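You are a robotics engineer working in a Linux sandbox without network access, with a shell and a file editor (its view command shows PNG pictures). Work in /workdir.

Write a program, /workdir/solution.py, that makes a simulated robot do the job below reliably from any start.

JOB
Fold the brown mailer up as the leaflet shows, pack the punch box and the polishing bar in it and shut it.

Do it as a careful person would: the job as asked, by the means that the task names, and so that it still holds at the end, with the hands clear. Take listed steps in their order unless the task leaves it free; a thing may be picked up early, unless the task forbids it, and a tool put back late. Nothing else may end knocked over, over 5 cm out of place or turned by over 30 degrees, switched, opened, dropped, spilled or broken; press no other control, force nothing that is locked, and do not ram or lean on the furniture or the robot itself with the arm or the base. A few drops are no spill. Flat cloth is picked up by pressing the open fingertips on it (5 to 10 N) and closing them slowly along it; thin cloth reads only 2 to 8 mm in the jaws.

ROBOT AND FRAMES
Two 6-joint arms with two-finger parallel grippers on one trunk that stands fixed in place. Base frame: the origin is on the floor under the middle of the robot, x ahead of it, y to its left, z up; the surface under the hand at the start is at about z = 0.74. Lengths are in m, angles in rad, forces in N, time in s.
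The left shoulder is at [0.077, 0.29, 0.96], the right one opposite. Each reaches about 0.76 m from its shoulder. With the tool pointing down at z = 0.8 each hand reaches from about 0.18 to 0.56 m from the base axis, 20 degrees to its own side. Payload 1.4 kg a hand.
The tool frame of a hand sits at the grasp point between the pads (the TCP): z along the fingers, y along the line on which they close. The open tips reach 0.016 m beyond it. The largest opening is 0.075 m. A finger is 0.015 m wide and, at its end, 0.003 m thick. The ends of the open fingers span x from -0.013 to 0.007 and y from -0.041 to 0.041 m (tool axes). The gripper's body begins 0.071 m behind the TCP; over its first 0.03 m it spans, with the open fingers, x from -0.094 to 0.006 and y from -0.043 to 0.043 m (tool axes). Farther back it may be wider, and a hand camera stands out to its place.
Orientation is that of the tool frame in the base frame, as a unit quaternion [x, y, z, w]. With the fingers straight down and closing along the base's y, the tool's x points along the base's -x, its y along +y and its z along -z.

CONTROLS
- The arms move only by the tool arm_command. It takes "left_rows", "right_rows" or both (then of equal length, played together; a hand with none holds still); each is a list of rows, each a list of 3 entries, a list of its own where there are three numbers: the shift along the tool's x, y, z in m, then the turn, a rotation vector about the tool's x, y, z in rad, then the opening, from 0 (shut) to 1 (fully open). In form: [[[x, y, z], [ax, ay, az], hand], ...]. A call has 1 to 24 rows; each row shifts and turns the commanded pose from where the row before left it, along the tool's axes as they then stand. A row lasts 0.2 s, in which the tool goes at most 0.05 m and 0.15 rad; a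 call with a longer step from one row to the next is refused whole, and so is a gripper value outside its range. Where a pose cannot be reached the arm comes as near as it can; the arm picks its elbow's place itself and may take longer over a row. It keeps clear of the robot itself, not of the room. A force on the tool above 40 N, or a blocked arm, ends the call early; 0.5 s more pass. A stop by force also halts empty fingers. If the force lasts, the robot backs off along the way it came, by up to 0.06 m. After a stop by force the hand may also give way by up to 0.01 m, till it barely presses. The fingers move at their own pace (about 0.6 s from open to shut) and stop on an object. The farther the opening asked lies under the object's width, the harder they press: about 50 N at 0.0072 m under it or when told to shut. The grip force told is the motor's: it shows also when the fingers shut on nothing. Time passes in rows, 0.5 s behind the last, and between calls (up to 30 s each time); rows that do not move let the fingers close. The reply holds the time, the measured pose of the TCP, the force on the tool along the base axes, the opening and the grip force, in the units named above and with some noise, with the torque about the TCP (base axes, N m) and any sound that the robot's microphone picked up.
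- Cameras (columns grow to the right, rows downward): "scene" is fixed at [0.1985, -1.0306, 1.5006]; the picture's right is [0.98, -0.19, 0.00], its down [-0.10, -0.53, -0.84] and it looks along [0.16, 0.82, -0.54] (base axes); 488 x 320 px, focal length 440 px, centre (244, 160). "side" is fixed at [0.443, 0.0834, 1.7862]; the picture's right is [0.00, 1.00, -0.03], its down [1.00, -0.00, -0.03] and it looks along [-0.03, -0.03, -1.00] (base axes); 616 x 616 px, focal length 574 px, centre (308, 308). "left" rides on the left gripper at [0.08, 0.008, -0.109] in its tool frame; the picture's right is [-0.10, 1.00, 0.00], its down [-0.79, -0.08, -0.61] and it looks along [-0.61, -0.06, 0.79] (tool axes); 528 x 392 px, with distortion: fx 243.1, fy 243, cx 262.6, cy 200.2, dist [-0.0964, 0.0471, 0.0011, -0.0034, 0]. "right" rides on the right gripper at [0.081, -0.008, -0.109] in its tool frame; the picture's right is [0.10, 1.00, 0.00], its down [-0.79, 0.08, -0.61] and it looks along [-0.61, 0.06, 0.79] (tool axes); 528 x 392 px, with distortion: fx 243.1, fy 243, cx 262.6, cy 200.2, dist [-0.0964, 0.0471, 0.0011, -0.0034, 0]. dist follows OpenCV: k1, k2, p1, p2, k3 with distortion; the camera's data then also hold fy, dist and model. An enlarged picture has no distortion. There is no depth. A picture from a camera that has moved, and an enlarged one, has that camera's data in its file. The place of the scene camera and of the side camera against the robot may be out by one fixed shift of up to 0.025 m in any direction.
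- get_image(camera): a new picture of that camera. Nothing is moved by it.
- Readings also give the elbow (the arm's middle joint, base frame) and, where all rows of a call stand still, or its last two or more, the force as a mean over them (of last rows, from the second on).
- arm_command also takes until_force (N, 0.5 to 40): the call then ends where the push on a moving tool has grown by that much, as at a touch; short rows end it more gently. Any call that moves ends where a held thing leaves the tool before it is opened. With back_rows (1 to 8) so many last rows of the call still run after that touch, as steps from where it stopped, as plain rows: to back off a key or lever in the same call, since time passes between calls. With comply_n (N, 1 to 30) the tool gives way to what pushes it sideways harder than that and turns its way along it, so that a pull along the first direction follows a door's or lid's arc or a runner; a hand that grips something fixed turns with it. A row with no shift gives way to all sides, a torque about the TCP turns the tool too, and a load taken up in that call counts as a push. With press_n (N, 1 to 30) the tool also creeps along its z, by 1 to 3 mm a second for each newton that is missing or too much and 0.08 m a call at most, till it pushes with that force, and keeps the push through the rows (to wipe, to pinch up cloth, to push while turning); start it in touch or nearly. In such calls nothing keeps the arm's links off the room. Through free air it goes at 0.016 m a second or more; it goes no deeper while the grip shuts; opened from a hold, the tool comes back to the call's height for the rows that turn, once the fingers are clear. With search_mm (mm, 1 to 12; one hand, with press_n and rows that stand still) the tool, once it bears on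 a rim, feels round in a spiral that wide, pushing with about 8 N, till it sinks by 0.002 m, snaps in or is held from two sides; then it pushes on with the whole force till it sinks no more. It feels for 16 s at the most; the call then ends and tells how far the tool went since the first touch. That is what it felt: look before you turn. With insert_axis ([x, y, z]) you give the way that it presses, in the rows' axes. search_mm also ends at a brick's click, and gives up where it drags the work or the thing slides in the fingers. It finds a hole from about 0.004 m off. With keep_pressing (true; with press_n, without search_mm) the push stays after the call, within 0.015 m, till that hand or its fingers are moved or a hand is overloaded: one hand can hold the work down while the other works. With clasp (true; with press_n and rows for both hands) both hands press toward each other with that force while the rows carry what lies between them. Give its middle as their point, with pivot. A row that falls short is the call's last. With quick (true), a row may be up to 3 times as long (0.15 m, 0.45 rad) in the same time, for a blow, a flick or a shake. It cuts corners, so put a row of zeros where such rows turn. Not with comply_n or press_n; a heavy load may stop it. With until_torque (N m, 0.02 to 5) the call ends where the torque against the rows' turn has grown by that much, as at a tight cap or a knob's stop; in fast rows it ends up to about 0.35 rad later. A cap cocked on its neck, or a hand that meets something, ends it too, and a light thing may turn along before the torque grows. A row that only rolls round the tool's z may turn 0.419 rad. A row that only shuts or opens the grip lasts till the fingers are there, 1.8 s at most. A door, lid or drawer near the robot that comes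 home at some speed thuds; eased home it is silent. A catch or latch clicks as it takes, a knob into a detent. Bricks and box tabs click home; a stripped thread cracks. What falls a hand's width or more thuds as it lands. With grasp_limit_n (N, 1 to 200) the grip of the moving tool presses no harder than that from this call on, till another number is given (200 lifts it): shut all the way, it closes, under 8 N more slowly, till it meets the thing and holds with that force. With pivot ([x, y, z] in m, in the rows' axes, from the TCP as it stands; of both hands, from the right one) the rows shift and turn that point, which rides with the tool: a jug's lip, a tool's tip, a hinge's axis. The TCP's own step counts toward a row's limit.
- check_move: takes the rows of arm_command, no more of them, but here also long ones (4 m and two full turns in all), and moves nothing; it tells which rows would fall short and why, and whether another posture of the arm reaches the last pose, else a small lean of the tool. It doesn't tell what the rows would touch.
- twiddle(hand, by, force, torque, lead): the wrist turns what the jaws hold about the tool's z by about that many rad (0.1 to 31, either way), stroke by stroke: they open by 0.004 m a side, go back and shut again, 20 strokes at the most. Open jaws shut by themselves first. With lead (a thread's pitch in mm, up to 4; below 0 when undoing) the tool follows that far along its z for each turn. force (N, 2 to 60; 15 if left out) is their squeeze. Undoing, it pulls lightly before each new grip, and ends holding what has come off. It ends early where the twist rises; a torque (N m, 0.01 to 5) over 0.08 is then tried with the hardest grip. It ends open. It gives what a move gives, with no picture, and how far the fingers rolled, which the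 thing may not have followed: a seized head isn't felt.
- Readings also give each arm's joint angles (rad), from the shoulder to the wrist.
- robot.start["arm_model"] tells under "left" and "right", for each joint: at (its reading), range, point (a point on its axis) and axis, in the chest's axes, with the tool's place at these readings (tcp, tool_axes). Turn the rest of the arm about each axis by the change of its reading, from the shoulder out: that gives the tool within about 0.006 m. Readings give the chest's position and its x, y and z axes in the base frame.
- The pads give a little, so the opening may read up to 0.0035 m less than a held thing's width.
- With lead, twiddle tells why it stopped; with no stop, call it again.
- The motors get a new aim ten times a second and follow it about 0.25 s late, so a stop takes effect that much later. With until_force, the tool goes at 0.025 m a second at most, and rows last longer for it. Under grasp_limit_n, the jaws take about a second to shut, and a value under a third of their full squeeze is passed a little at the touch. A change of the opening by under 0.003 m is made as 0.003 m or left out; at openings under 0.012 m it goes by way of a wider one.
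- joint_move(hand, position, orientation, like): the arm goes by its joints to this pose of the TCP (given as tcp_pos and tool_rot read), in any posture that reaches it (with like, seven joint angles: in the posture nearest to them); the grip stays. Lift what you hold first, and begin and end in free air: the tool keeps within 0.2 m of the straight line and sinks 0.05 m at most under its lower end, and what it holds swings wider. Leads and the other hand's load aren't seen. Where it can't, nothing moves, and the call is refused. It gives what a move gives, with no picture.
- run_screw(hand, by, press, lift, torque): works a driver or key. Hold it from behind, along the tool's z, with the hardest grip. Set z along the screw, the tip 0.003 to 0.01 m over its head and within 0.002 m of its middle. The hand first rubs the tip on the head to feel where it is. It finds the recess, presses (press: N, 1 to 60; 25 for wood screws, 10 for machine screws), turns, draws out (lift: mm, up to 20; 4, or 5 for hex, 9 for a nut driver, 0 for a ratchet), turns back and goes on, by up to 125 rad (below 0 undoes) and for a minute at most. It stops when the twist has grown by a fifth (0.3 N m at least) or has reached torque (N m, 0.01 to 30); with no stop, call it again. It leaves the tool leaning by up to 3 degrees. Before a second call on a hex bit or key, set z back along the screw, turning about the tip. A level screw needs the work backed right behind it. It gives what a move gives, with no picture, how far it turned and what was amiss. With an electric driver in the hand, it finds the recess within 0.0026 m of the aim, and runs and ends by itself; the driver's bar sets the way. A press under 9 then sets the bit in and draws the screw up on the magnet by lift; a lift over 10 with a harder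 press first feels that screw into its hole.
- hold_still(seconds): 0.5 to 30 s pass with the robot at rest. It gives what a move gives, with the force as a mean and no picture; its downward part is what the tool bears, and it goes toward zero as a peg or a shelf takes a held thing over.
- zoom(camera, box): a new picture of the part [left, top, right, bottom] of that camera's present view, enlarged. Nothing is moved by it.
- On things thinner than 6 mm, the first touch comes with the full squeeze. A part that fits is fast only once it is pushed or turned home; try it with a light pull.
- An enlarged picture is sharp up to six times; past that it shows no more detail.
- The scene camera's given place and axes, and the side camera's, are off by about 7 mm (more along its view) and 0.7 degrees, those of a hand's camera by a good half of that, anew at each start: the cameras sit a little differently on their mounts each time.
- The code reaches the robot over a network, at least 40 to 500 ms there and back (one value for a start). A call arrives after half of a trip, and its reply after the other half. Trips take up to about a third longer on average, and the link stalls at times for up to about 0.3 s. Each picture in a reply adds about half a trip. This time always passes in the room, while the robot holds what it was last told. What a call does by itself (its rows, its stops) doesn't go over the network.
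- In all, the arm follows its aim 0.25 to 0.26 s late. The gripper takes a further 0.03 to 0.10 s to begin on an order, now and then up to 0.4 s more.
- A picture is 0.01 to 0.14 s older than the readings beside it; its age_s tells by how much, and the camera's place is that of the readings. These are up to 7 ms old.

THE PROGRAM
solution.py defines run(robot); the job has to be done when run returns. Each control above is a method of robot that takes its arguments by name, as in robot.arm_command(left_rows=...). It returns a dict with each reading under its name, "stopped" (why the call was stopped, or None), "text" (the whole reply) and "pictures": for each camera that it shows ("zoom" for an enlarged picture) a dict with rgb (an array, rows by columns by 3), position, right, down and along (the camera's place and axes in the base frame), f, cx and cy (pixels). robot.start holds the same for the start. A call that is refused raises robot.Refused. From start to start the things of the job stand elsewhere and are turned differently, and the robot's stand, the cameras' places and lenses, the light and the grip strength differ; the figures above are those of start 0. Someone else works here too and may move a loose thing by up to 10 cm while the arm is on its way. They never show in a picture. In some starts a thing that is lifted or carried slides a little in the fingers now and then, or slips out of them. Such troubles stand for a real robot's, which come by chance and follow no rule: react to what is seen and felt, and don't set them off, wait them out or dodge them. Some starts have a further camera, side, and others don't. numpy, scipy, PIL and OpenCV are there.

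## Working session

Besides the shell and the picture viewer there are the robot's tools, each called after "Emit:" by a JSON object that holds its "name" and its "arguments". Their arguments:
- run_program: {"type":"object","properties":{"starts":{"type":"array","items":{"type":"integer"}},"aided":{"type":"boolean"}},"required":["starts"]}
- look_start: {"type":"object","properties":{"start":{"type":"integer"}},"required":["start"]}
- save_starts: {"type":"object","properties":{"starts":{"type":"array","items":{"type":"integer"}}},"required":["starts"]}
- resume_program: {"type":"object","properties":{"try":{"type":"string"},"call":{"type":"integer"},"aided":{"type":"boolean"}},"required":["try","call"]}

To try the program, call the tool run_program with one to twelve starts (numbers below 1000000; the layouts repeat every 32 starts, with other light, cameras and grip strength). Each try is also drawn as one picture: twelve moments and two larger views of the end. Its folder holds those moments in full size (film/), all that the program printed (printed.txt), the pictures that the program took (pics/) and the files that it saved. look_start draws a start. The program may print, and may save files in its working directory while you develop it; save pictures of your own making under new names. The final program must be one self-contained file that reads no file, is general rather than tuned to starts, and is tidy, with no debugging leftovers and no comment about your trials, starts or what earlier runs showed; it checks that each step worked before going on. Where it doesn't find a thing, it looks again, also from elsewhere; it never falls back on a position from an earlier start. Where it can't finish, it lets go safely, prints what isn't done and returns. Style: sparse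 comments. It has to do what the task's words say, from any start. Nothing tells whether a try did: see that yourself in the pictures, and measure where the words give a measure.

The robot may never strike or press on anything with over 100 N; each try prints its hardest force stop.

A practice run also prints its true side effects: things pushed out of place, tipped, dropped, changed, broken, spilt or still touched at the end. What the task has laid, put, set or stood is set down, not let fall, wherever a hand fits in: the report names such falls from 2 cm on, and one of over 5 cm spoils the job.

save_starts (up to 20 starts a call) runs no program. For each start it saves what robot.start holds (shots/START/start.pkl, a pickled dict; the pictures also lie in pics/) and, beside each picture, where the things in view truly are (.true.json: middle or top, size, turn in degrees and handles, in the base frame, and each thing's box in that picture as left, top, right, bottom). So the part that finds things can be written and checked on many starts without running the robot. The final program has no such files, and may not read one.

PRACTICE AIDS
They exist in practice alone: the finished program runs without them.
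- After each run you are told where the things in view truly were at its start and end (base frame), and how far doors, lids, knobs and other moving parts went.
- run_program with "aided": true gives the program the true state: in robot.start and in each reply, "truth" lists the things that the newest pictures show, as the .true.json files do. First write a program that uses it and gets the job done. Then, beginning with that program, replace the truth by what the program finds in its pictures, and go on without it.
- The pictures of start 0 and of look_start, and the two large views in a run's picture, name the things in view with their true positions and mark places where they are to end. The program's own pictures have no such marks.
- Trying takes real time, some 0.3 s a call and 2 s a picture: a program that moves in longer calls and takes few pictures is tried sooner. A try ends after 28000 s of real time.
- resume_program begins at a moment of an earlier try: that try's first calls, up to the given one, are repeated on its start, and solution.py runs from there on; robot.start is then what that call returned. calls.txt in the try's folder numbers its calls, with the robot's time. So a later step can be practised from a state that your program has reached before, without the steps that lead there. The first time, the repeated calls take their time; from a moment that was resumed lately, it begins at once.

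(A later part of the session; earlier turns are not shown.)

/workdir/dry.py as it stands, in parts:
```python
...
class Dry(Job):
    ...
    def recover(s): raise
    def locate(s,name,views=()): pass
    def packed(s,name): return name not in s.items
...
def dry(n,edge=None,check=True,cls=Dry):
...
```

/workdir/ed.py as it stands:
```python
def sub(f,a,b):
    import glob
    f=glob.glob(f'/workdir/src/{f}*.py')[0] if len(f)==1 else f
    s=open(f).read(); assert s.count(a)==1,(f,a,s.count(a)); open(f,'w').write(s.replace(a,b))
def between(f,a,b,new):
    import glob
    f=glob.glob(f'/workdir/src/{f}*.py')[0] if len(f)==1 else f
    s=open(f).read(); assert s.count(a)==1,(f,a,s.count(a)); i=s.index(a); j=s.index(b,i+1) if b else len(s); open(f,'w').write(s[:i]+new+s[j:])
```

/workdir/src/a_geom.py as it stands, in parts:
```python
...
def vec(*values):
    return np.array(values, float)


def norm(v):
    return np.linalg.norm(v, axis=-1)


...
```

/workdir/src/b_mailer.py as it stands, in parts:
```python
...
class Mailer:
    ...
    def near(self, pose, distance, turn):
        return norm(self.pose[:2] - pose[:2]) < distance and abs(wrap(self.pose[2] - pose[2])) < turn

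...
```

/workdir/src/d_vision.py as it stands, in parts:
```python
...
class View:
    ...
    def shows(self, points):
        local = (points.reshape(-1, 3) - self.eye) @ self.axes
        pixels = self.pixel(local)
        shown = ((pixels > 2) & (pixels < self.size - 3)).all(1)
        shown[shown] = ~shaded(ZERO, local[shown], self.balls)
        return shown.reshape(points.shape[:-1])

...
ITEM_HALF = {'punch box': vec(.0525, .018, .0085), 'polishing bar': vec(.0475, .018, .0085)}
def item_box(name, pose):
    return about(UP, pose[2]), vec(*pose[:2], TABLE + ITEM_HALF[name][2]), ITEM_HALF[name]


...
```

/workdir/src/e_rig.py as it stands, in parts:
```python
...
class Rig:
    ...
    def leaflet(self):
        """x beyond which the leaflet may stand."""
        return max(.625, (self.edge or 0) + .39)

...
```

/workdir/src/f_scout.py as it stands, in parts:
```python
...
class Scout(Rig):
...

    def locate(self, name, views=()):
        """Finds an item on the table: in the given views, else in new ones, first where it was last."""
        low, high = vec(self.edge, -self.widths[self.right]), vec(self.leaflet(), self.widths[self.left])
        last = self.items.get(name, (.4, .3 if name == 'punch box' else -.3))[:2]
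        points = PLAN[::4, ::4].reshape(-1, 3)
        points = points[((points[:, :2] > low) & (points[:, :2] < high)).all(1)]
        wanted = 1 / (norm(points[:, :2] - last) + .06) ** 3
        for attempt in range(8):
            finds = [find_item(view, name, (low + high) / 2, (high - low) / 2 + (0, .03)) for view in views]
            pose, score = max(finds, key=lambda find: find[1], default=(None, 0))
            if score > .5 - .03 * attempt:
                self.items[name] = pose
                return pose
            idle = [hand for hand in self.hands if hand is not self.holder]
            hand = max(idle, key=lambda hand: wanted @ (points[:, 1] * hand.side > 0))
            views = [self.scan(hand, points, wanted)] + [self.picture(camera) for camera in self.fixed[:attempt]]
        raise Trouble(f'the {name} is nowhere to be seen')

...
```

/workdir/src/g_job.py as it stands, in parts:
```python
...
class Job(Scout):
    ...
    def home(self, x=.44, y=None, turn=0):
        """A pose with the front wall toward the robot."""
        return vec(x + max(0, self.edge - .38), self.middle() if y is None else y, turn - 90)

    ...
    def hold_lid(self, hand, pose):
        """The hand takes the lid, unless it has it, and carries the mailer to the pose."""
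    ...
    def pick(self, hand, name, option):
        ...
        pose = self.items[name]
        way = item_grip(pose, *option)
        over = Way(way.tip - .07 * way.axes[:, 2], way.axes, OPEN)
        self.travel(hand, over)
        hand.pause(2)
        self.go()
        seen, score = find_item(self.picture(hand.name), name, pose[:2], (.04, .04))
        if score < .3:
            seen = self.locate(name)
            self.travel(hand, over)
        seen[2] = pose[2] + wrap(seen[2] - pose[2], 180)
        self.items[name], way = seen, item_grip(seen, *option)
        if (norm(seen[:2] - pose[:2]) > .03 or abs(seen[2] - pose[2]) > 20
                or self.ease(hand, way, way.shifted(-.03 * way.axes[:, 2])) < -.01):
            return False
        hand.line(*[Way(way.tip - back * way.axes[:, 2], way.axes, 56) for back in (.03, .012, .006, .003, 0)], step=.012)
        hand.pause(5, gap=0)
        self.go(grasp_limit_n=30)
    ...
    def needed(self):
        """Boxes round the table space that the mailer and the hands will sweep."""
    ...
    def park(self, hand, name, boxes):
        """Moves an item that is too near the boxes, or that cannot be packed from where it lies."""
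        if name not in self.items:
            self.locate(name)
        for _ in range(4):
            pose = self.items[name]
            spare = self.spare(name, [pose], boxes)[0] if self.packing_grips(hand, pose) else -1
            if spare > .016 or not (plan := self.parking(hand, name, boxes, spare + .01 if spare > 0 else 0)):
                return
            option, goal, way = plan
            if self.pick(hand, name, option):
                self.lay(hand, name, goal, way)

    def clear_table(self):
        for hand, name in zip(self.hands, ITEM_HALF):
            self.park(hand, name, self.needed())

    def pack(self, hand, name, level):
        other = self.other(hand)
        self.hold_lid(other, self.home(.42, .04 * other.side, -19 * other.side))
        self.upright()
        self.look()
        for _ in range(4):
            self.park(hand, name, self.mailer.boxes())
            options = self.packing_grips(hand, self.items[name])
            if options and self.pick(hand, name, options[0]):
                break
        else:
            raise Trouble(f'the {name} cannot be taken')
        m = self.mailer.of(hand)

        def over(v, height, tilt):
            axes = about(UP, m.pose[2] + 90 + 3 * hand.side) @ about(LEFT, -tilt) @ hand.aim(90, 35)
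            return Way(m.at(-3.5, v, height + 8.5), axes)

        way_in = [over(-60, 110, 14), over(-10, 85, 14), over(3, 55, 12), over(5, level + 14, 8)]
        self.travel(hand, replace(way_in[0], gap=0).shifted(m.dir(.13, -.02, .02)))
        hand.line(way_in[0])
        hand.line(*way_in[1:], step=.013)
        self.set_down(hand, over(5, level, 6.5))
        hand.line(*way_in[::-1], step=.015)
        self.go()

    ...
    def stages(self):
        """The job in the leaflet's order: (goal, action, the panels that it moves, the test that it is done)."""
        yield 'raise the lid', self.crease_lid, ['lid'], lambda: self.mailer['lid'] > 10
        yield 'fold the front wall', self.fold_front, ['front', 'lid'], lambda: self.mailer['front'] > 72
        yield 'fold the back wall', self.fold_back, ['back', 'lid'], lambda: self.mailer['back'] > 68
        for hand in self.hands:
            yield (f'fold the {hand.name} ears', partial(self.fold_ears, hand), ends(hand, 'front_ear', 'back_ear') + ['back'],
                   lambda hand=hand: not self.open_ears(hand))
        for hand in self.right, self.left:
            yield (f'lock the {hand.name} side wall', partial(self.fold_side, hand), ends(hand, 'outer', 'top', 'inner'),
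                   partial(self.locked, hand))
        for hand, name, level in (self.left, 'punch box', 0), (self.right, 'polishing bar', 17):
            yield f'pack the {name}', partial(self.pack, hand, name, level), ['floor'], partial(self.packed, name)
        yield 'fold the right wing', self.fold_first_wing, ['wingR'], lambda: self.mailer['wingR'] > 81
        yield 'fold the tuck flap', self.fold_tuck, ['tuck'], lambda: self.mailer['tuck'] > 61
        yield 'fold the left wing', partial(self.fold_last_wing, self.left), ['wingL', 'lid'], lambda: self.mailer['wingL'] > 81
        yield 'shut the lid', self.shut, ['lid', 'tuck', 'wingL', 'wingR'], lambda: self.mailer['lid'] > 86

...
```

```bash
cd /workdir && python3 - <<'EOF'
from ed import *
sub('f','''    def locate(self, name, views=()):
        """Finds an item on the table: in the given views, else in new ones, first where it was last."""
        low, high = vec(self.edge, -self.widths[self.right]), vec(self.leaflet(), self.widths[self.left])
        last = self.items.get(name, (.4, .3 if name == 'punch box' else -.3))[:2]
''','''    def locate(self, name, views=(), near=None):
        """Finds an item on the table: in the given views, else in new ones, first near where it last was."""
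        low, high = vec(self.edge, -self.widths[self.right]), vec(self.leaflet(), self.widths[self.left])
''')
sub('f','''        wanted = 1 / (norm(points[:, :2] - last) + .06) ** 3
''','''        wanted = np.ones(len(points)) if near is None else 1 / (norm(points[:, :2] - near[:2]) + .06) ** 3
        for view in views:
            wanted[view.shows(points)] *= .5
''')
sub('g',"            seen = self.locate(name)\n","            seen = self.locate(name, near=pose)\n")
sub('g','''        if name not in self.items:
            self.locate(name)
        for _ in range(4):
            pose = self.items[name]
''','''        boxes = boxes + [item_box(each, pose) for each, pose in self.items.items() if each != name]
        for _ in range(4):
            pose = self.items[name]
''')
between('g','    def clear_table(self):','        self.hold_lid(other, self.home(.42','''    def hand_for(self, name):
        pose = self.items[name] if name in self.items else self.locate(name, near=self.taken[1])
        return self.left if pose[1] > self.mailer.pose[1] else self.right

    def clear_table(self):
        for name in ITEM_HALF:
            self.park(self.hand_for(name), name, self.needed())

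    def pack(self, name, level):
        """One hand holds the lid back while the other lays the item in, at this height over the floor."""
        hand = self.hand_for(name)
        other = self.other(hand)
''')
sub('g','''        for hand, name, level in (self.left, 'punch box', 0), (self.right, 'polishing bar', 17):
            yield f'pack the {name}', partial(self.pack, hand, name, level), ['floor'], partial(self.packed, name)''','''        for name, level in ('punch box', 0), ('polishing bar', 17):
            yield f'pack the {name}', partial(self.pack, name, level), ['floor'], partial(self.packed, name)''')
sub('/workdir/dry.py',"def locate(s,name,views=()): pass","def locate(s,name,views=(),near=None): pass")
EOF
sed -n 1,127p src/d_*.py; grep -n '"""\|#' src/d_*.py | sed -n '14,60p' | cut -c1-170
```

```text
# ---------------------------------------------------------------- seeing

CELL = .004
PLAN = np.stack([*np.meshgrid(np.arange(0, .9, CELL), np.arange(-.62, .62, CELL), indexing='ij')], -1)
PLAN = np.dstack([PLAN, np.full(PLAN.shape[:2], TABLE)])


class View:
    """A picture with its camera. doubt tells how far that camera may be out (m, rad)."""

    def __init__(self, picture):
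        self.rgb = picture['rgb'].astype('f4')
        self.size = vec(*self.rgb.shape[1::-1])
        self.eye = vec(*picture['position'])
        self.axes = Rotation.from_matrix(np.stack([picture[key] for key in ('right', 'down', 'along')], 1)).as_matrix()
        self.focal = vec(picture['f'], picture.get('fy', picture['f']))
        self.centre = vec(picture['cx'], picture['cy']) - .5
        self.distortion = picture.get('dist', np.zeros(5))
        self.doubt, self.balls = (0, 0), np.zeros((0, 4))
        self.twist, self.agreed, self.counted = np.zeros(6), 0, 0

    def blind(self, balls):
        """Notes the balls of the arms that can stand in this camera's way, slightly grown."""
        balls = np.c_[(balls[:, :3] - self.eye) @ self.axes, balls[:, 3] + .004]
        self.balls = balls[norm(balls[:, :3]) > balls[:, 3] + .035]

    def pixel(self, local):
        k1, k2, p1, p2, _ = self.distortion
        x, y = (local[..., k] / np.maximum(local[..., 2], 1e-3) for k in (0, 1))
        r = np.minimum(x * x + y * y, 4)
        gain = 1 + k1 * r + k2 * r * r
        return self.centre + self.focal * np.stack([x * gain + 2 * p1 * x * y + p2 * (r + 2 * x * x),
                                                    y * gain + p1 * (r + 2 * y * y) + 2 * p2 * x * y], -1)

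    def project(self, points):
        return self.pixel((points - self.eye) @ self.axes)

    def shows(self, points):
        local = (points.reshape(-1, 3) - self.eye) @ self.axes
        pixels = self.pixel(local)
        shown = ((pixels > 2) & (pixels < self.size - 3)).all(1)
        shown[shown] = ~shaded(ZERO, local[shown], self.balls)
        return shown.reshape(points.shape[:-1])

    def nudge(self, twist):
        self.eye, self.axes, self.twist = self.eye + twist[:3], rot(twist[3:]) @ self.axes, self.twist + twist

    def table_colour(self, points):
        """The colour at those of the table's points that are least brown, or None if too few are in view."""
        colours = sample(self.rgb, self.project(points[None]))[0][self.shows(points)]
        colours = colours[colours.min(1) > 25]
        if len(colours) < 40:
            return None
        warmth = colours[:, 0] / colours[:, 2]
        return np.median(colours[warmth <= np.percentile(warmth, 30) * 1.05], 0)

    def balance(self, table):
        """Scales the colours so that the table is grey 1; the card then stands out as red less blue."""
        self.rgb, self.glare = self.rgb / table, 255 / table.max()
        red, blue = self.rgb[..., 0], self.rgb[..., 2]
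        self.card = np.clip(((red - blue) / np.minimum(red + blue + .15, 2.6) - .13) / .08, -1, 1)
        light = cv2.GaussianBlur(np.log(self.rgb.mean(2) + .08), (0, 0), .8)
        self.ridges = cv2.GaussianBlur(np.minimum(np.hypot(*np.gradient(light)) / .08, 1.5), (0, 0), 1.2)


def sample(image, pixels):
    if not pixels.size:
        return np.zeros(pixels.shape[:2] + image.shape[2:])
    pixels = np.clip(pixels, -9, 9999).astype('f4')
    return cv2.remap(image, pixels[..., 0], pixels[..., 1], cv2.INTER_LINEAR, borderMode=cv2.BORDER_REPLICATE)


def best_match(plan, template, step, middle, span):
    """Pose and score of a template's best fit to a plan of the table, within a span round a middle."""
    size = len(template)
    padded = cv2.copyMakeBorder(plan.astype('f4'), *[size // 2] * 4, cv2.BORDER_CONSTANT)
    allowed = (np.abs(PLAN[..., :2] - middle) < span).all(-1).astype('u1')
    matches = []
    for yaw in range(-180, 180, step):
        turned = cv2.warpAffine(template.astype('f4'), cv2.getRotationMatrix2D((size // 2,) * 2, yaw, 1), (size, size))
        _, score, _, (column, row) = cv2.minMaxLoc(cv2.matchTemplate(padded, turned, cv2.TM_CCORR), allowed)
        matches.append((vec(*PLAN[row, column, :2], yaw), score))
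    return max(matches, key=lambda match: match[1])


def find_blank(views):
    """Rough pose of the flat blank and how well it fits (1 at best)."""
    shape = np.zeros((135, 135), 'u1')
    for outline in OUTLINE:
        cv2.fillPoly(shape, [np.round((outline[:, ::-1] / CELL + 67) * 16).astype('i4')], 1, shift=4)
    ring = cv2.dilate(shape, cv2.getStructuringElement(cv2.MORPH_ELLIPSE, (19, 19))) - shape
    shown = [view.shows(PLAN) for view in views]
    card = sum(sample(view.card, view.project(PLAN)) * part for view, part in zip(views, shown)) / np.maximum(sum(shown), 1)
    return best_match(card, (shape / shape.sum() - ring / ring.sum()) / 2, 5, (.45, 0), (.25, .36))


ITEM_HALF = {'punch box': vec(.0525, .018, .0085), 'polishing bar': vec(.0475, .018, .0085)}


def item_box(name, pose):
    return about(UP, pose[2]), vec(*pose[:2], TABLE + ITEM_HALF[name][2]), ITEM_HALF[name]


def coloured(name, points):
    """Which points of an item are blue or green rather than under its white label."""
    if name == 'punch box':
        return (points[..., 1] > .007) | (points[..., 2] < ITEM_HALF[name][2])
    return np.abs(points[..., 0]) > .0275


def tint_of(view, name):
    channel = 2 if name == 'punch box' else 1
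    tint = (view.rgb[..., channel] - np.delete(view.rgb, channel, 2).max(2)) / (view.rgb[..., channel] + .15)
    return np.clip((tint - .15) / .1, -1, 1)


def shown_inside(view, mailer):
    """Those points of a level grid inside the folded mailer that are in view."""
    points = np.array([mailer.at(w, v, 25) for w in range(-60, 61, 6) for v in range(-39, 40, 6)])
    return points[view.shows(points) & ~mailer.hides(view.eye, points)]


def tinted_area(view, name, mailer):
    points = shown_inside(view, mailer)
    return len(points) and (sample(tint_of(view, name), view.project(points[None])) > 0).sum() * .006 ** 2


202:    """Fits the mailer, within the doubt of each of its numbers, and the cameras to the edges in the pictures."""
234:    """How well the views bear out a state of the mailer."""
243:    """The mailer moved, with its creases as they are, to where most of it falls on card in the views."""
256:    """Tries each worked crease at all angles; a side wall's three creases go together."""
272:    """The mailer as the views show it, and the share of its edges that they bear out."""
293:    """Finds where the camera of a view is, given the pose of the flat blank. Tells whether that worked."""
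320:    """Pixels of the two open fingertips in a hand's own picture; NaN where one does not stand out."""
344:    """Arm errors and the blank's pose that explain registered hand views; also each view's misfit."""
368:    """Where the grey top ends along a direction, within a span: the line at which the views turn another colour."""
```

```bash
cd /workdir && ls && wc -l src/*.py && python3 mk.py final && python3 dry.py 7 19 | grep -v joint | tail -40
```

```text
a.txt
b.txt
bak
cal.pkl
clr.py
col.pkl
col2.pkl
dev
dr2.py
dry.py
ed.py
edges.pkl
geo.py
hh.py
last.sh
lay.py
lead.py
lk.py
mk.py
mont.py
off.py
old
ortho.py
pics
resume.pkl
runs
shots
solution.py
src
start0
summ.py
sv.py
t.py
t2.py
t3.py
t5.py
tr.py
tt.py
   103 src/a_geom.py
   161 src/b_mailer.py
   218 src/c_arm.py
   382 src/d_vision.py
   185 src/e_rig.py
   198 src/f_scout.py
   874 src/g_job.py
  2121 total
7 0.25 ok 233 calls 664 s 96 pics cpu 15
    park pol -5->[  0.3   -0.31 -90.  ] 41
    lay:578<park:629<clear_table:637<lay_out:166<crease_lid:242<attempt:846: r ITEM polishing bar 2
19 0.3 ok 246 calls 702 s 97 pics cpu 17
    park pun -5->[  0.34   0.24 -90.  ] 17
    lay:578<park:629<clear_table:637<lay_out:166<crease_lid:242<attempt:846: l ITEM punch box 2
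    park pol -5->[ 0.38 -0.37  0.  ] 37
    lay:578<park:629<clear_table:637<lay_out:166<crease_lid:242<attempt:846: r ITEM polishing bar 3
```

```bash
cd /workdir && python3 mk.py final && wc -l solution.py && grep -n "open(\|pickle\|truth\|import " solution.py && tail -60 solution.py
```

```text
2121 solution.py
5:import itertools
6:import re
7:from contextlib import suppress
8:from dataclasses import dataclass, replace
9:from functools import partial
11:import cv2
12:import numpy as np
13:from scipy.optimize import least_squares, minimize
14:from scipy.sparse.csgraph import dijkstra
15:from scipy.spatial.distance import cdist
16:from scipy.spatial.transform import Rotation
                hand.load = hand.load[:0]
                hand.line(Way(gap=min(OPEN, hand.opening + 25) if hand.opening > 1 else None, force=ZERO))
                hand.pause(2)
                for way in (-.05 * hand.way.axes[:, 2], UP * .04):
                    if self.ease(hand, hand.way.shifted(way)) > 0:
                        hand.shift(way)
            self.go(grasp_limit_n=200)

    def angle(self, hand, panel):
        return self.mailer.of(hand)[panel]

    def stages(self):
        """The job in the leaflet's order: (goal, action, the panels that it moves, the test that it is done)."""
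        yield 'raise the lid', self.crease_lid, ['lid'], lambda: self.mailer['lid'] > 10
        yield 'fold the front wall', self.fold_front, ['front', 'lid'], lambda: self.mailer['front'] > 72
        yield 'fold the back wall', self.fold_back, ['back', 'lid'], lambda: self.mailer['back'] > 68
        for hand in self.hands:
            yield (f'fold the {hand.name} ears', partial(self.fold_ears, hand), ends(hand, 'front_ear', 'back_ear') + ['back'],
                   lambda hand=hand: not self.open_ears(hand))
        for hand in self.right, self.left:
            yield (f'lock the {hand.name} side wall', partial(self.fold_side, hand), ends(hand, 'outer', 'top', 'inner'),
                   partial(self.locked, hand))
        for name, level in ('punch box', 0), ('polishing bar', 17):
            yield f'pack the {name}', partial(self.pack, name, level), ['floor'], partial(self.packed, name)
        yield 'fold the right wing', self.fold_first_wing, ['wingR'], lambda: self.mailer['wingR'] > 81
        yield 'fold the tuck flap', self.fold_tuck, ['tuck'], lambda: self.mailer['tuck'] > 61
        yield 'fold the left wing', partial(self.fold_last_wing, self.left), ['wingL', 'lid'], lambda: self.mailer['wingL'] > 81
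        yield 'shut the lid', self.shut, ['lid', 'tuck', 'wingL', 'wingR'], lambda: self.mailer['lid'] > 86

    def attempt(self, goal, act, *arguments):
        try:
            act(*arguments)
            return True
        except Trouble as trouble:
            print(f'{goal}: {trouble}')
            self.recover()
            return False

    def achieve(self, goal, act, worked=None, done=None):
        """Repeats an action till it has run through or, where there is a test, till a look shows that it has worked."""
        for _ in range(4):
            ran = self.attempt(goal, act)
            if done and not any(self.attempt(goal, self.look, worked) for _ in range(3)):
                break
            if done() if done else ran:
                return True
        return False

    def work(self):
        stages = [('find the blank and the items', self.survey), *self.stages()]
        while stages and self.achieve(*stages[0]):
            del stages[0]
        if stages:
            print('not done:', ', '.join(stage[0] for stage in stages))
            self.recover()
        any(self.attempt('clear the hands', self.retire, *self.hands) for _ in range(2))


def run(robot):
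    Job(robot).work()
```

Emit:
{"name": "run_program", "arguments": {"starts": [2008,2010,2012,2014,2015,1984,1986,2004,1985,1988]}}

```text
start 2008: the program ran to its end; ended at 877 s after 411 calls; force stops 0; side effects: none; picture: runs/075_start2008/film.png
truly, at the start (base frame, m): brown mailer middle [0.426, 0.036, 0.741], turned -73.0 degrees; punch box middle [0.631, 0.298, 0.748], turned -88.0 degrees; brown mailer inside top [0.43, 0.037, 0.743], turned -73.0 degrees; polishing bar middle [0.45, -0.242, 0.748], turned -76.0 degrees; brown mailer right front ear middle [0.383, -0.078, 0.741], turned to -0.0 degrees (shut 90.0, open 0.0); brown mailer right inner wall middle [0.478, -0.129, 0.741], turned to -0.0 degrees (shut 90.0, open 0.0); brown mailer right wall top middle [0.468, -0.098, 0.741], turned to -0.0 degrees (shut 90.0, open 0.0); brown mailer right outer wall middle [0.458, -0.067, 0.741], turned to -0.0 degrees (shut 90.0, open 0.0); brown mailer front wall middle [0.353, 0.013, 0.741], turned to 0.0 degrees (shut 90.0, open 0.0); brown mailer right back ear middle [0.526, -0.032, 0.741], turned to 0.0 degrees (shut 90.0, open 0.0); brown mailer back wall middle [0.499, 0.059, 0.741], turned to -0.0 degrees (shut 90.0, open 0.0); brown mailer left front ear middle [0.325, 0.104, 0.741], turned to -0.0 degrees (shut 90.0, open 0.0); brown mailer right lid wing middle [0.597, -0.003, 0.741], turned to 0.0 degrees (shut 90.0, open 0.0); brown mailer left outer wall middle [0.393, 0.139, 0.741], turned to -0.0 degrees (shut 90.0, open 0.0); brown mailer left inner wall middle [0.374, 0.201, 0.741], turned to -0.0 degrees (shut 90.0, open 0.0); brown mailer lid middle [0.571, 0.082, 0.741], turned to -0.0 degrees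 (shut 90.0, open 0.0)
truly, at the end (base frame, m): brown mailer middle [0.423, -0.001, 0.741], turned -93.0 degrees; punch box middle [0.43, -0.005, 0.751], turned -90.0 degrees; brown mailer inside top [0.427, -0.002, 0.743], turned -93.0 degrees; polishing bar middle [0.429, -0.002, 0.768], turned -97.0 degrees; brown mailer left wall top middle [0.428, 0.074, 0.8], turned to 93.4 degrees (shut 90.0, open 0.0); brown mailer right wall top middle [0.419, -0.077, 0.8], turned to 92.5 degrees (shut 90.0, open 0.0); brown mailer left front ear middle [0.4, 0.075, 0.77], turned to 89.4 degrees (shut 90.0, open 0.0); brown mailer left outer wall middle [0.428, 0.077, 0.771], turned to 89.5 degrees (shut 90.0, open 0.0); brown mailer right front ear middle [0.392, -0.075, 0.77], turned to 89.4 degrees (shut 90.0, open 0.0); brown mailer left inner wall middle [0.427, 0.07, 0.771], turned to 85.9 degrees (shut 90.0, open 0.0); brown mailer left lid wing middle [0.429, 0.065, 0.777], turned to 91.5 degrees (shut 90.0, open 0.0); brown mailer right outer wall middle [0.419, -0.08, 0.771], turned to 89.5 degrees (shut 90.0, open 0.0); brown mailer right inner wall middle [0.419, -0.073, 0.771], turned to 86.8 degrees (shut 90.0, open 0.0); brown mailer right lid wing middle [0.421, -0.067, 0.777], turned to 92.8 degrees (shut 90.0, open 0.0); brown mailer left back ear middle [0.454, 0.072, 0.769], turned to 89.4 degrees (shut 90.0, open 0.0); brown mailer right back ear middle [0.445, -0.078, 0.769], turned to 89.4 degrees (shut 90.0, open 0.0)
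truly, parts that move: brown mailer right front ear turns from 90 (shut) to 0 (open) degrees: -0 at the start, -1.8 to 161.7 on the way, 89.4 at the end; brown mailer right inner wall turns from 90 (shut) to 0 (open) degrees: -0 at the start, -0 to 110.6 on the way, 86.8 at the end; brown mailer right wall top turns from 90 (shut) to 0 (open) degrees: -0 at the start, -0 to 94.5 on the way, 92.5 at the end; brown mailer right outer wall turns from 90 (shut) to 0 (open) degrees: -0 at the start, -0.4 to 90.4 on the way, 89.5 at the end; brown mailer front wall turns from 90 (shut) to 0 (open) degrees: 0 at the start, 0 to 135.8 on the way, 89.1 at the end; brown mailer right back ear turns from 90 (shut) to 0 (open) degrees: 0 at the start, -0.8 to 149.8 on the way, 89.4 at the end; brown mailer back wall turns from 90 (shut) to 0 (open) degrees: -0 at the start, -0.2 to 134.1 on the way, 91.3 at the end; brown mailer left front ear turns from 90 (shut) to 0 (open) degrees: -0 at the start, -1.7 to 163 on the way, 89.4 at the end

start 2010: the program ran to its end; ended at 871 s after 394 calls; force stops 0; side effects: none; picture: runs/075_start2010/film.png
truly, at the start (base frame, m): brown mailer middle [0.385, -0.123, 0.741], turned -106.0 degrees; punch box middle [0.369, 0.161, 0.748], turned -42.0 degrees; brown mailer inside top [0.389, -0.124, 0.743], turned -106.0 degrees; polishing bar middle [0.305, -0.412, 0.748], turned -90.0 degrees; brown mailer right inner wall middle [0.338, -0.29, 0.741], turned to -0.0 degrees (shut 90.0, open 0.0); brown mailer left front ear middle [0.338, -0.011, 0.741], turned to -0.0 degrees (shut 90.0, open 0.0); brown mailer right wall top middle [0.347, -0.259, 0.741], turned to -0.0 degrees (shut 90.0, open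 0.0); brown mailer right front ear middle [0.287, -0.195, 0.741], turned to -0.0 degrees (shut 90.0, open 0.0); brown mailer right outer wall middle [0.356, -0.227, 0.741], turned to -0.0 degrees (shut 90.0, open 0.0); brown mailer front wall middle [0.311, -0.102, 0.741], turned to 0.0 degrees (shut 90.0, open 0.0); brown mailer left outer wall middle [0.414, -0.019, 0.741], turned to -0.0 degrees (shut 90.0, open 0.0); brown mailer left wall top middle [0.423, 0.012, 0.741], turned to -0.0 degrees (shut 90.0, open 0.0); brown mailer left inner wall middle [0.432, 0.043, 0.741], turned to -0.0 degrees (shut 90.0, open 0.0); brown mailer right back ear middle [0.432, -0.236, 0.741], turned to 0.0 degrees (shut 90.0, open 0.0); brown mailer left back ear middle [0.484, -0.052, 0.741], turned to 0.0 degrees (shut 90.0, open 0.0); brown mailer back wall middle [0.459, -0.144, 0.741], turned to -0.0 degrees (shut 90.0, open 0.0)
truly, at the end (base frame, m): brown mailer middle [0.428, 0.002, 0.741], turned -89.0 degrees; punch box middle [0.431, 0.004, 0.751], turned -88.0 degrees; brown mailer inside top [0.432, 0.002, 0.743], turned -89.0 degrees; polishing bar middle [0.432, 0.001, 0.768], turned 89.0 degrees; brown mailer left wall top middle [0.426, 0.078, 0.8], turned to 93.9 degrees (shut 90.0, open 0.0); brown mailer right wall top middle [0.429, -0.073, 0.8], turned to 92.0 degrees (shut 90.0, open 0.0); brown mailer left front ear middle [0.399, 0.077, 0.77], turned to 89.4 degrees (shut 90.0, open 0.0); brown mailer left outer wall middle [0.426, 0.081, 0.771], turned to 89.5 degrees (shut 90.0, open 0.0); brown mailer right front ear middle [0.402, -0.073, 0.77], turned to 89.4 degrees (shut 90.0, open 0.0); brown mailer left inner wall middle [0.426, 0.074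, 0.771], turned to 85.4 degrees (shut 90.0, open 0.0); brown mailer left lid wing middle [0.428, 0.069, 0.777], turned to 91.3 degrees (shut 90.0, open 0.0); brown mailer right outer wall middle [0.429, -0.076, 0.771], turned to 89.5 degrees (shut 90.0, open 0.0); brown mailer left back ear middle [0.452, 0.078, 0.769], turned to 89.4 degrees (shut 90.0, open 0.0); brown mailer right inner wall middle [0.429, -0.069, 0.772], turned to 87.3 degrees (shut 90.0, open 0.0); brown mailer right lid wing middle [0.431, -0.064, 0.777], turned to 91.7 degrees (shut 90.0, open 0.0); battery cell middle [0.525, 0.485, 0.765], turned 90.0 degrees
truly, parts that move: brown mailer right inner wall turns from 90 (shut) to 0 (open) degrees: -0 at the start, -0 to 110.9 on the way, 87.3 at the end; brown mailer left front ear turns from 90 (shut) to 0 (open) degrees: -0 at the start, -1.5 to 159.5 on the way, 89.4 at the end; brown mailer right wall top turns from 90 (shut) to 0 (open) degrees: -0 at the start, -0 to 95 on the way, 92 at the end; brown mailer right front ear turns from 90 (shut) to 0 (open) degrees: -0 at the start, -1.4 to 163.1 on the way, 89.4 at the end; brown mailer right outer wall turns from 90 (shut) to 0 (open) degrees: -0 at the start, -0.1 to 90.4 on the way, 89.5 at the end; brown mailer front wall turns from 90 (shut) to 0 (open) degrees: 0 at the start, 0 to 135.5 on the way, 89.1 at the end; brown mailer left outer wall turns from 90 (shut) to 0 (open) degrees: -0 at the start, -0.9 to 90.5 on the way, 89.5 at the end; brown mailer left wall top turns from 90 (shut) to 0 (open) degrees: -0 at the start, -0 to 99.1 on the way, 93.9 at the end

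start 2012: the program ran to its end; ended at 907 s after 391 calls; force stops 0; side effects: none; picture: runs/075_start2012/film.png
truly, at the start (base frame, m): brown mailer middle [0.461, 0.034, 0.741], turned 156.0 degrees; punch box middle [0.442, 0.279, 0.748], turned 172.0 degrees; brown mailer inside top [0.459, 0.031, 0.743], turned 156.0 degrees; polishing bar middle [0.46, -0.305, 0.748], turned -50.0 degrees; brown mailer right lid wing middle [0.318, -0.069, 0.741], turned to 0.0 degrees (shut 90.0, open 0.0); brown mailer tuck flap middle [0.37, -0.171, 0.741], turned to -0.0 degrees (shut 90.0, open 0.0); brown mailer lid middle [0.399, -0.105, 0.741], turned to -0.0 degrees (shut 90.0, open 0.0); brown mailer right back ear middle [0.343, 0.004, 0.741], turned to 0.0 degrees (shut 90.0, open 0.0); brown mailer back wall middle [0.43, -0.036, 0.741], turned to -0.0 degrees (shut 90.0, open 0.0); brown mailer left lid wing middle [0.48, -0.141, 0.741], turned to 0.0 degrees (shut 90.0, open 0.0); battery cover middle [0.53, 0.585, 0.77], turned -90.0 degrees; brown mailer right outer wall middle [0.362, 0.078, 0.741], turned to -0.0 degrees (shut 90.0, open 0.0); brown mailer left back ear middle [0.518, -0.073, 0.741], turned to 0.0 degrees (shut 90.0, open 0.0); brown mailer right wall top middle [0.332, 0.091, 0.741], turned to -0.0 degrees (shut 90.0, open 0.0); brown mailer right inner wall middle [0.303, 0.104, 0.741], turned to -0.0 degrees (shut 90.0, open 0.0); brown mailer left outer wall middle [0.56, -0.01, 0.741], turned to -0.0 degrees (shut 90.0, open 0.0)
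truly, at the end (base frame, m): brown mailer middle [0.422, 0.003, 0.741], turned -87.0 degrees; punch box middle [0.427, 0.007, 0.751], turned 97.0 degrees; brown mailer inside top [0.426, 0.004, 0.743], turned -87.0 degrees; polishing bar middle [0.427, 0.003, 0.768], turned 90.0 degrees; brown mailer left wall top middle [0.418, 0.078, 0.8], turned to 93.8 degrees (shut 90.0, open 0.0); brown mailer right wall top middle [0.427, -0.072, 0.8], turned to 92.8 degrees (shut 90.0, open 0.0); brown mailer left front ear middle [0.391, 0.077, 0.77], turned to 89.4 degrees (shut 90.0, open 0.0); brown mailer right front ear middle [0.399, -0.073, 0.77], turned to 89.4 degrees (shut 90.0, open 0.0); brown mailer left outer wall middle [0.418, 0.082, 0.771], turned to 89.5 degrees (shut 90.0, open 0.0); brown mailer left inner wall middle [0.418, 0.075, 0.771], turned to 85.5 degrees (shut 90.0, open 0.0); brown mailer left lid wing middle [0.42, 0.07, 0.777], turned to 90.8 degrees (shut 90.0, open 0.0); brown mailer right outer wall middle [0.427, -0.075, 0.771], turned to 89.5 degrees (shut 90.0, open 0.0); brown mailer right inner wall middle [0.426, -0.068, 0.771], turned to 86.5 degrees (shut 90.0, open 0.0); brown mailer right lid wing middle [0.428, -0.063, 0.777], turned to 92.5 degrees (shut 90.0, open 0.0); brown mailer left back ear middle [0.444, 0.08, 0.769], turned to 89.4 degrees (shut 90.0, open 0.0); brown mailer right back ear middle [0.453, -0.07, 0.769], turned to 89.4 degrees (shut 90.0, open 0.0)
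truly, parts that move: brown mailer right lid wing turns from 90 (shut) to 0 (open) degrees: 0 at the start, 0 to 161.3 on the way, 92.5 at the end; brown mailer tuck flap turns from 90 (shut) to 0 (open) degrees: -0 at the start, -12.3 to 131.1 on the way, 88.1 at the end; brown mailer lid turns from 90 (shut) to 0 (open) degrees: -0 at the start, -3.9 to 91.5 on the way, 91.5 at the end; brown mailer right back ear turns from 90 (shut) to 0 (open) degrees: 0 at the start, 0 to 156.9 on the way, 89.4 at the end; brown mailer back wall turns from 90 (shut) to 0 (open) degrees: -0 at the start, -0.4 to 134 on the way, 91.3 at the end; brown mailer left lid wing turns from 90 (shut) to 0 (open) degrees: 0 at the start, -0.3 to 158.3 on the way, 90.8 at the end; brown mailer right outer wall turns from 90 (shut) to 0 (open) degrees: -0 at the start, -0.2 to 90.5 on the way, 89.5 at the end; brown mailer left back ear turns from 90 (shut) to 0 (open) degrees: 0 at the start, -0.3 to 155.5 on the way, 89.4 at the end

start 2014: the program ran to its end; ended at 888 s after 401 calls; force stops 0; side effects: none; picture: runs/075_start2014/film.png
truly, at the start (base frame, m): brown mailer middle [0.396, 0.131, 0.741], turned -111.0 degrees; punch box middle [0.452, 0.419, 0.748], turned 91.0 degrees; brown mailer inside top [0.4, 0.13, 0.743], turned -111.0 degrees; polishing bar middle [0.4, -0.26, 0.748], turned 54.0 degrees; brown mailer right inner wall middle [0.333, -0.03, 0.741], turned to -0.0 degrees (shut 90.0, open 0.0); brown mailer right wall top middle [0.345, 0.0, 0.741], turned to -0.0 degrees (shut 90.0, open 0.0); brown mailer right outer wall middle [0.357, 0.031, 0.741], turned to -0.0 degrees (shut 90.0, open 0.0); brown mailer right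 front ear middle [0.291, 0.07, 0.741], turned to -0.0 degrees (shut 90.0, open 0.0); brown mailer right back ear middle [0.432, 0.015, 0.741], turned to 0.0 degrees (shut 90.0, open 0.0); brown mailer front wall middle [0.325, 0.159, 0.741], turned to 0.0 degrees (shut 90.0, open 0.0); brown mailer right lid wing middle [0.506, -0.006, 0.741], turned to 0.0 degrees (shut 90.0, open 0.0); brown mailer back wall middle [0.468, 0.103, 0.741], turned to -0.0 degrees (shut 90.0, open 0.0); brown mailer lid middle [0.538, 0.076, 0.741], turned to -0.0 degrees (shut 90.0, open 0.0); brown mailer left front ear middle [0.361, 0.248, 0.741], turned to -0.0 degrees (shut 90.0, open 0.0); brown mailer left outer wall middle [0.436, 0.232, 0.741], turned to -0.0 degrees (shut 90.0, open 0.0); brown mailer left back ear middle [0.501, 0.193, 0.741], turned to 0.0 degrees (shut 90.0, open 0.0)
truly, at the end (base frame, m): brown mailer middle [0.434, 0.002, 0.741], turned -86.0 degrees; punch box middle [0.437, 0.004, 0.751], turned -87.0 degrees; brown mailer inside top [0.438, 0.002, 0.743], turned -86.0 degrees; polishing bar middle [0.439, 0.003, 0.768], turned -89.0 degrees; brown mailer left wall top middle [0.43, 0.077, 0.8], turned to 92.9 degrees (shut 90.0, open 0.0); brown mailer right wall top middle [0.439, -0.073, 0.8], turned to 92.9 degrees (shut 90.0, open 0.0); brown mailer left front ear middle [0.402, 0.075, 0.77], turned to 89.4 degrees (shut 90.0, open 0.0); brown mailer left outer wall middle [0.429, 0.08, 0.771], turned to 89.5 degrees (shut 90.0, open 0.0); brown mailer right front ear middle [0.412, -0.075, 0.77], turned to 89.4 degrees (shut 90.0, open 0.0); brown mailer left inner wall middle [0.43, 0.073, 0.771], turned to 86.4 degrees (shut 90.0, open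 0.0); brown mailer left lid wing middle [0.432, 0.069, 0.777], turned to 90.4 degrees (shut 90.0, open 0.0); brown mailer right outer wall middle [0.44, -0.076, 0.771], turned to 89.5 degrees (shut 90.0, open 0.0); brown mailer right inner wall middle [0.439, -0.069, 0.771], turned to 86.4 degrees (shut 90.0, open 0.0); brown mailer left back ear middle [0.456, 0.079, 0.769], turned to 89.4 degrees (shut 90.0, open 0.0); brown mailer right lid wing middle [0.44, -0.064, 0.777], turned to 92.9 degrees (shut 90.0, open 0.0); white tray middle [0.45, -0.51, 0.752], turned -90.0 degrees
truly, parts that move: brown mailer right inner wall turns from 90 (shut) to 0 (open) degrees: -0 at the start, -0.1 to 110.5 on the way, 86.4 at the end; brown mailer right wall top turns from 90 (shut) to 0 (open) degrees: -0 at the start, -0.2 to 93.9 on the way, 92.9 at the end; brown mailer right outer wall turns from 90 (shut) to 0 (open) degrees: -0 at the start, -0.1 to 90.4 on the way, 89.5 at the end; brown mailer right front ear turns from 90 (shut) to 0 (open) degrees: -0 at the start, -1.4 to 163.2 on the way, 89.4 at the end; brown mailer right back ear turns from 90 (shut) to 0 (open) degrees: 0 at the start, 0 to 148.5 on the way, 89.4 at the end; brown mailer front wall turns from 90 (shut) to 0 (open) degrees: 0 at the start, 0 to 135.5 on the way, 89.1 at the end; brown mailer right lid wing turns from 90 (shut) to 0 (open) degrees: 0 at the start, 0 to 162.1 on the way, 92.9 at the end; brown mailer back wall turns from 90 (shut) to 0 (open) degrees: -0 at the start, -0.1 to 133.3 on the way, 91.3 at the end

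start 2015: the program ran to its end; ended at 927 s after 408 calls; force stops 0; side effects: none; picture: runs/075_start2015/film.png
truly, at the start (base frame, m): brown mailer middle [0.4, 0.038, 0.741], turned -93.0 degrees; punch box middle [0.505, 0.28, 0.748], turned 7.0 degrees; brown mailer inside top [0.404, 0.038, 0.743], turned -93.0 degrees; polishing bar middle [0.36, -0.219, 0.748], turned -171.0 degrees; brown mailer right front ear middle [0.319, -0.053, 0.741], turned to -0.0 degrees (shut 90.0, open 0.0); battery cover middle [0.48, 0.685, 0.77], turned -90.0 degrees; brown mailer right wall top middle [0.392, -0.102, 0.741], turned to -0.0 degrees (shut 90.0, open 0.0); brown mailer right inner wall middle [0.39, -0.134, 0.741], turned to -0.0 degrees (shut 90.0, open 0.0); brown mailer right outer wall middle [0.394, -0.069, 0.741], turned to -0.0 degrees (shut 90.0, open 0.0); brown mailer front wall middle [0.323, 0.043, 0.741], turned to 0.0 degrees (shut 90.0, open 0.0); battery cell middle [0.575, 0.585, 0.765], turned 90.0 degrees; battery cell middle [0.575, 0.64, 0.765], turned 90.0 degrees; brown mailer right back ear middle [0.47, -0.061, 0.741], turned to 0.0 degrees (shut 90.0, open 0.0); brown mailer left front ear middle [0.33, 0.138, 0.741], turned to -0.0 degrees (shut 90.0, open 0.0); brown mailer back wall middle [0.477, 0.034, 0.741], turned to -0.0 degrees (shut 90.0, open 0.0); cell block middle [0.605, 0.64, 0.748], turned -90.0 degrees
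truly, at the end (base frame, m): brown mailer middle [0.433, 0.002, 0.741], turned -83.0 degrees; punch box middle [0.438, 0.005, 0.751], turned -80.0 degrees; brown mailer inside top [0.437, 0.003, 0.743], turned -83.0 degrees; polishing bar middle [0.436, 0.002, 0.768], turned 95.0 degrees; brown mailer left wall top middle [0.424, 0.077, 0.8], turned to 93.7 degrees (shut 90.0, open 0.0); brown mailer right wall top middle [0.442, -0.073, 0.801], turned to 86.2 degrees (shut 90.0, open 0.0); brown mailer right front ear middle [0.415, -0.076, 0.77], turned to 89.4 degrees (shut 90.0, open 0.0); brown mailer left front ear middle [0.397, 0.074, 0.77], turned to 89.4 degrees (shut 90.0, open 0.0); brown mailer left outer wall middle [0.424, 0.08, 0.771], turned to 89.5 degrees (shut 90.0, open 0.0); brown mailer right outer wall middle [0.443, -0.076, 0.771], turned to 89.5 degrees (shut 90.0, open 0.0); brown mailer left inner wall middle [0.425, 0.073, 0.771], turned to 85.6 degrees (shut 90.0, open 0.0); brown mailer left lid wing middle [0.427, 0.069, 0.777], turned to 90.6 degrees (shut 90.0, open 0.0); brown mailer right inner wall middle [0.442, -0.069, 0.772], turned to 93.1 degrees (shut 90.0, open 0.0); brown mailer right lid wing middle [0.442, -0.062, 0.777], turned to 95.9 degrees (shut 90.0, open 0.0); brown mailer left back ear middle [0.45, 0.08, 0.769], turned to 89.4 degrees (shut 90.0, open 0.0); brown mailer right back ear middle [0.468, -0.069, 0.769], turned to 89.4 degrees (shut 90.0, open 0.0)
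truly, parts that move: brown mailer right front ear turns from 90 (shut) to 0 (open) degrees: -0 at the start, -1.5 to 162.3 on the way, 89.4 at the end; brown mailer right wall top turns from 90 (shut) to 0 (open) degrees: -0 at the start, -0 to 87.3 on the way, 86.2 at the end; brown mailer right inner wall turns from 90 (shut) to 0 (open) degrees: -0 at the start, -0.1 to 110.9 on the way, 93.1 at the end; brown mailer right outer wall turns from 90 (shut) to 0 (open) degrees: -0 at the start, -0.1 to 90.4 on the way, 89.5 at the end; brown mailer front wall turns from 90 (shut) to 0 (open) degrees: 0 at the start, 0 to 135.6 on the way, 89.1 at the end; brown mailer right back ear turns from 90 (shut) to 0 (open) degrees: 0 at the start, 0 to 151.9 on the way, 89.4 at the end; brown mailer left front ear turns from 90 (shut) to 0 (open) degrees: -0 at the start, -1.7 to 162.7 on the way, 89.4 at the end; brown mailer back wall turns from 90 (shut) to 0 (open) degrees: -0 at the start, -0.1 to 132.7 on the way, 91.3 at the end

start 1984: the program ran to its end; ended at 972 s after 403 calls; force stops 0; side effects: none; picture: runs/075_start1984/film.png
truly, at the start (base frame, m): brown mailer middle [0.44, 0.008, 0.741], turned -121.0 degrees; punch box middle [0.474, 0.32, 0.748], turned -146.0 degrees; brown mailer inside top [0.444, 0.006, 0.743], turned -121.0 degrees; polishing bar middle [0.347, -0.271, 0.748], turned 19.0 degrees; brown mailer left front ear middle [0.425, 0.128, 0.741], turned to -0.0 degrees (shut 90.0, open 0.0); brown mailer front wall middle [0.375, 0.047, 0.741], turned to 0.0 degrees (shut 90.0, open 0.0); brown mailer left outer wall middle [0.496, 0.1, 0.741], turned to -0.0 degrees (shut 90.0, open 0.0); brown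 mailer right inner wall middle [0.351, -0.14, 0.741], turned to -0.0 degrees (shut 90.0, open 0.0); brown mailer left wall top middle [0.513, 0.128, 0.741], turned to -0.0 degrees (shut 90.0, open 0.0); brown mailer right wall top middle [0.367, -0.113, 0.741], turned to -0.0 degrees (shut 90.0, open 0.0); brown mailer right outer wall middle [0.384, -0.085, 0.741], turned to -0.0 degrees (shut 90.0, open 0.0); brown mailer right front ear middle [0.326, -0.035, 0.741], turned to -0.0 degrees (shut 90.0, open 0.0); brown mailer left inner wall middle [0.53, 0.155, 0.741], turned to -0.0 degrees (shut 90.0, open 0.0); brown mailer right back ear middle [0.455, -0.113, 0.741], turned to 0.0 degrees (shut 90.0, open 0.0); brown mailer left back ear middle [0.554, 0.05, 0.741], turned to 0.0 degrees (shut 90.0, open 0.0); brown mailer back wall middle [0.506, -0.032, 0.741], turned to -0.0 degrees (shut 90.0, open 0.0)
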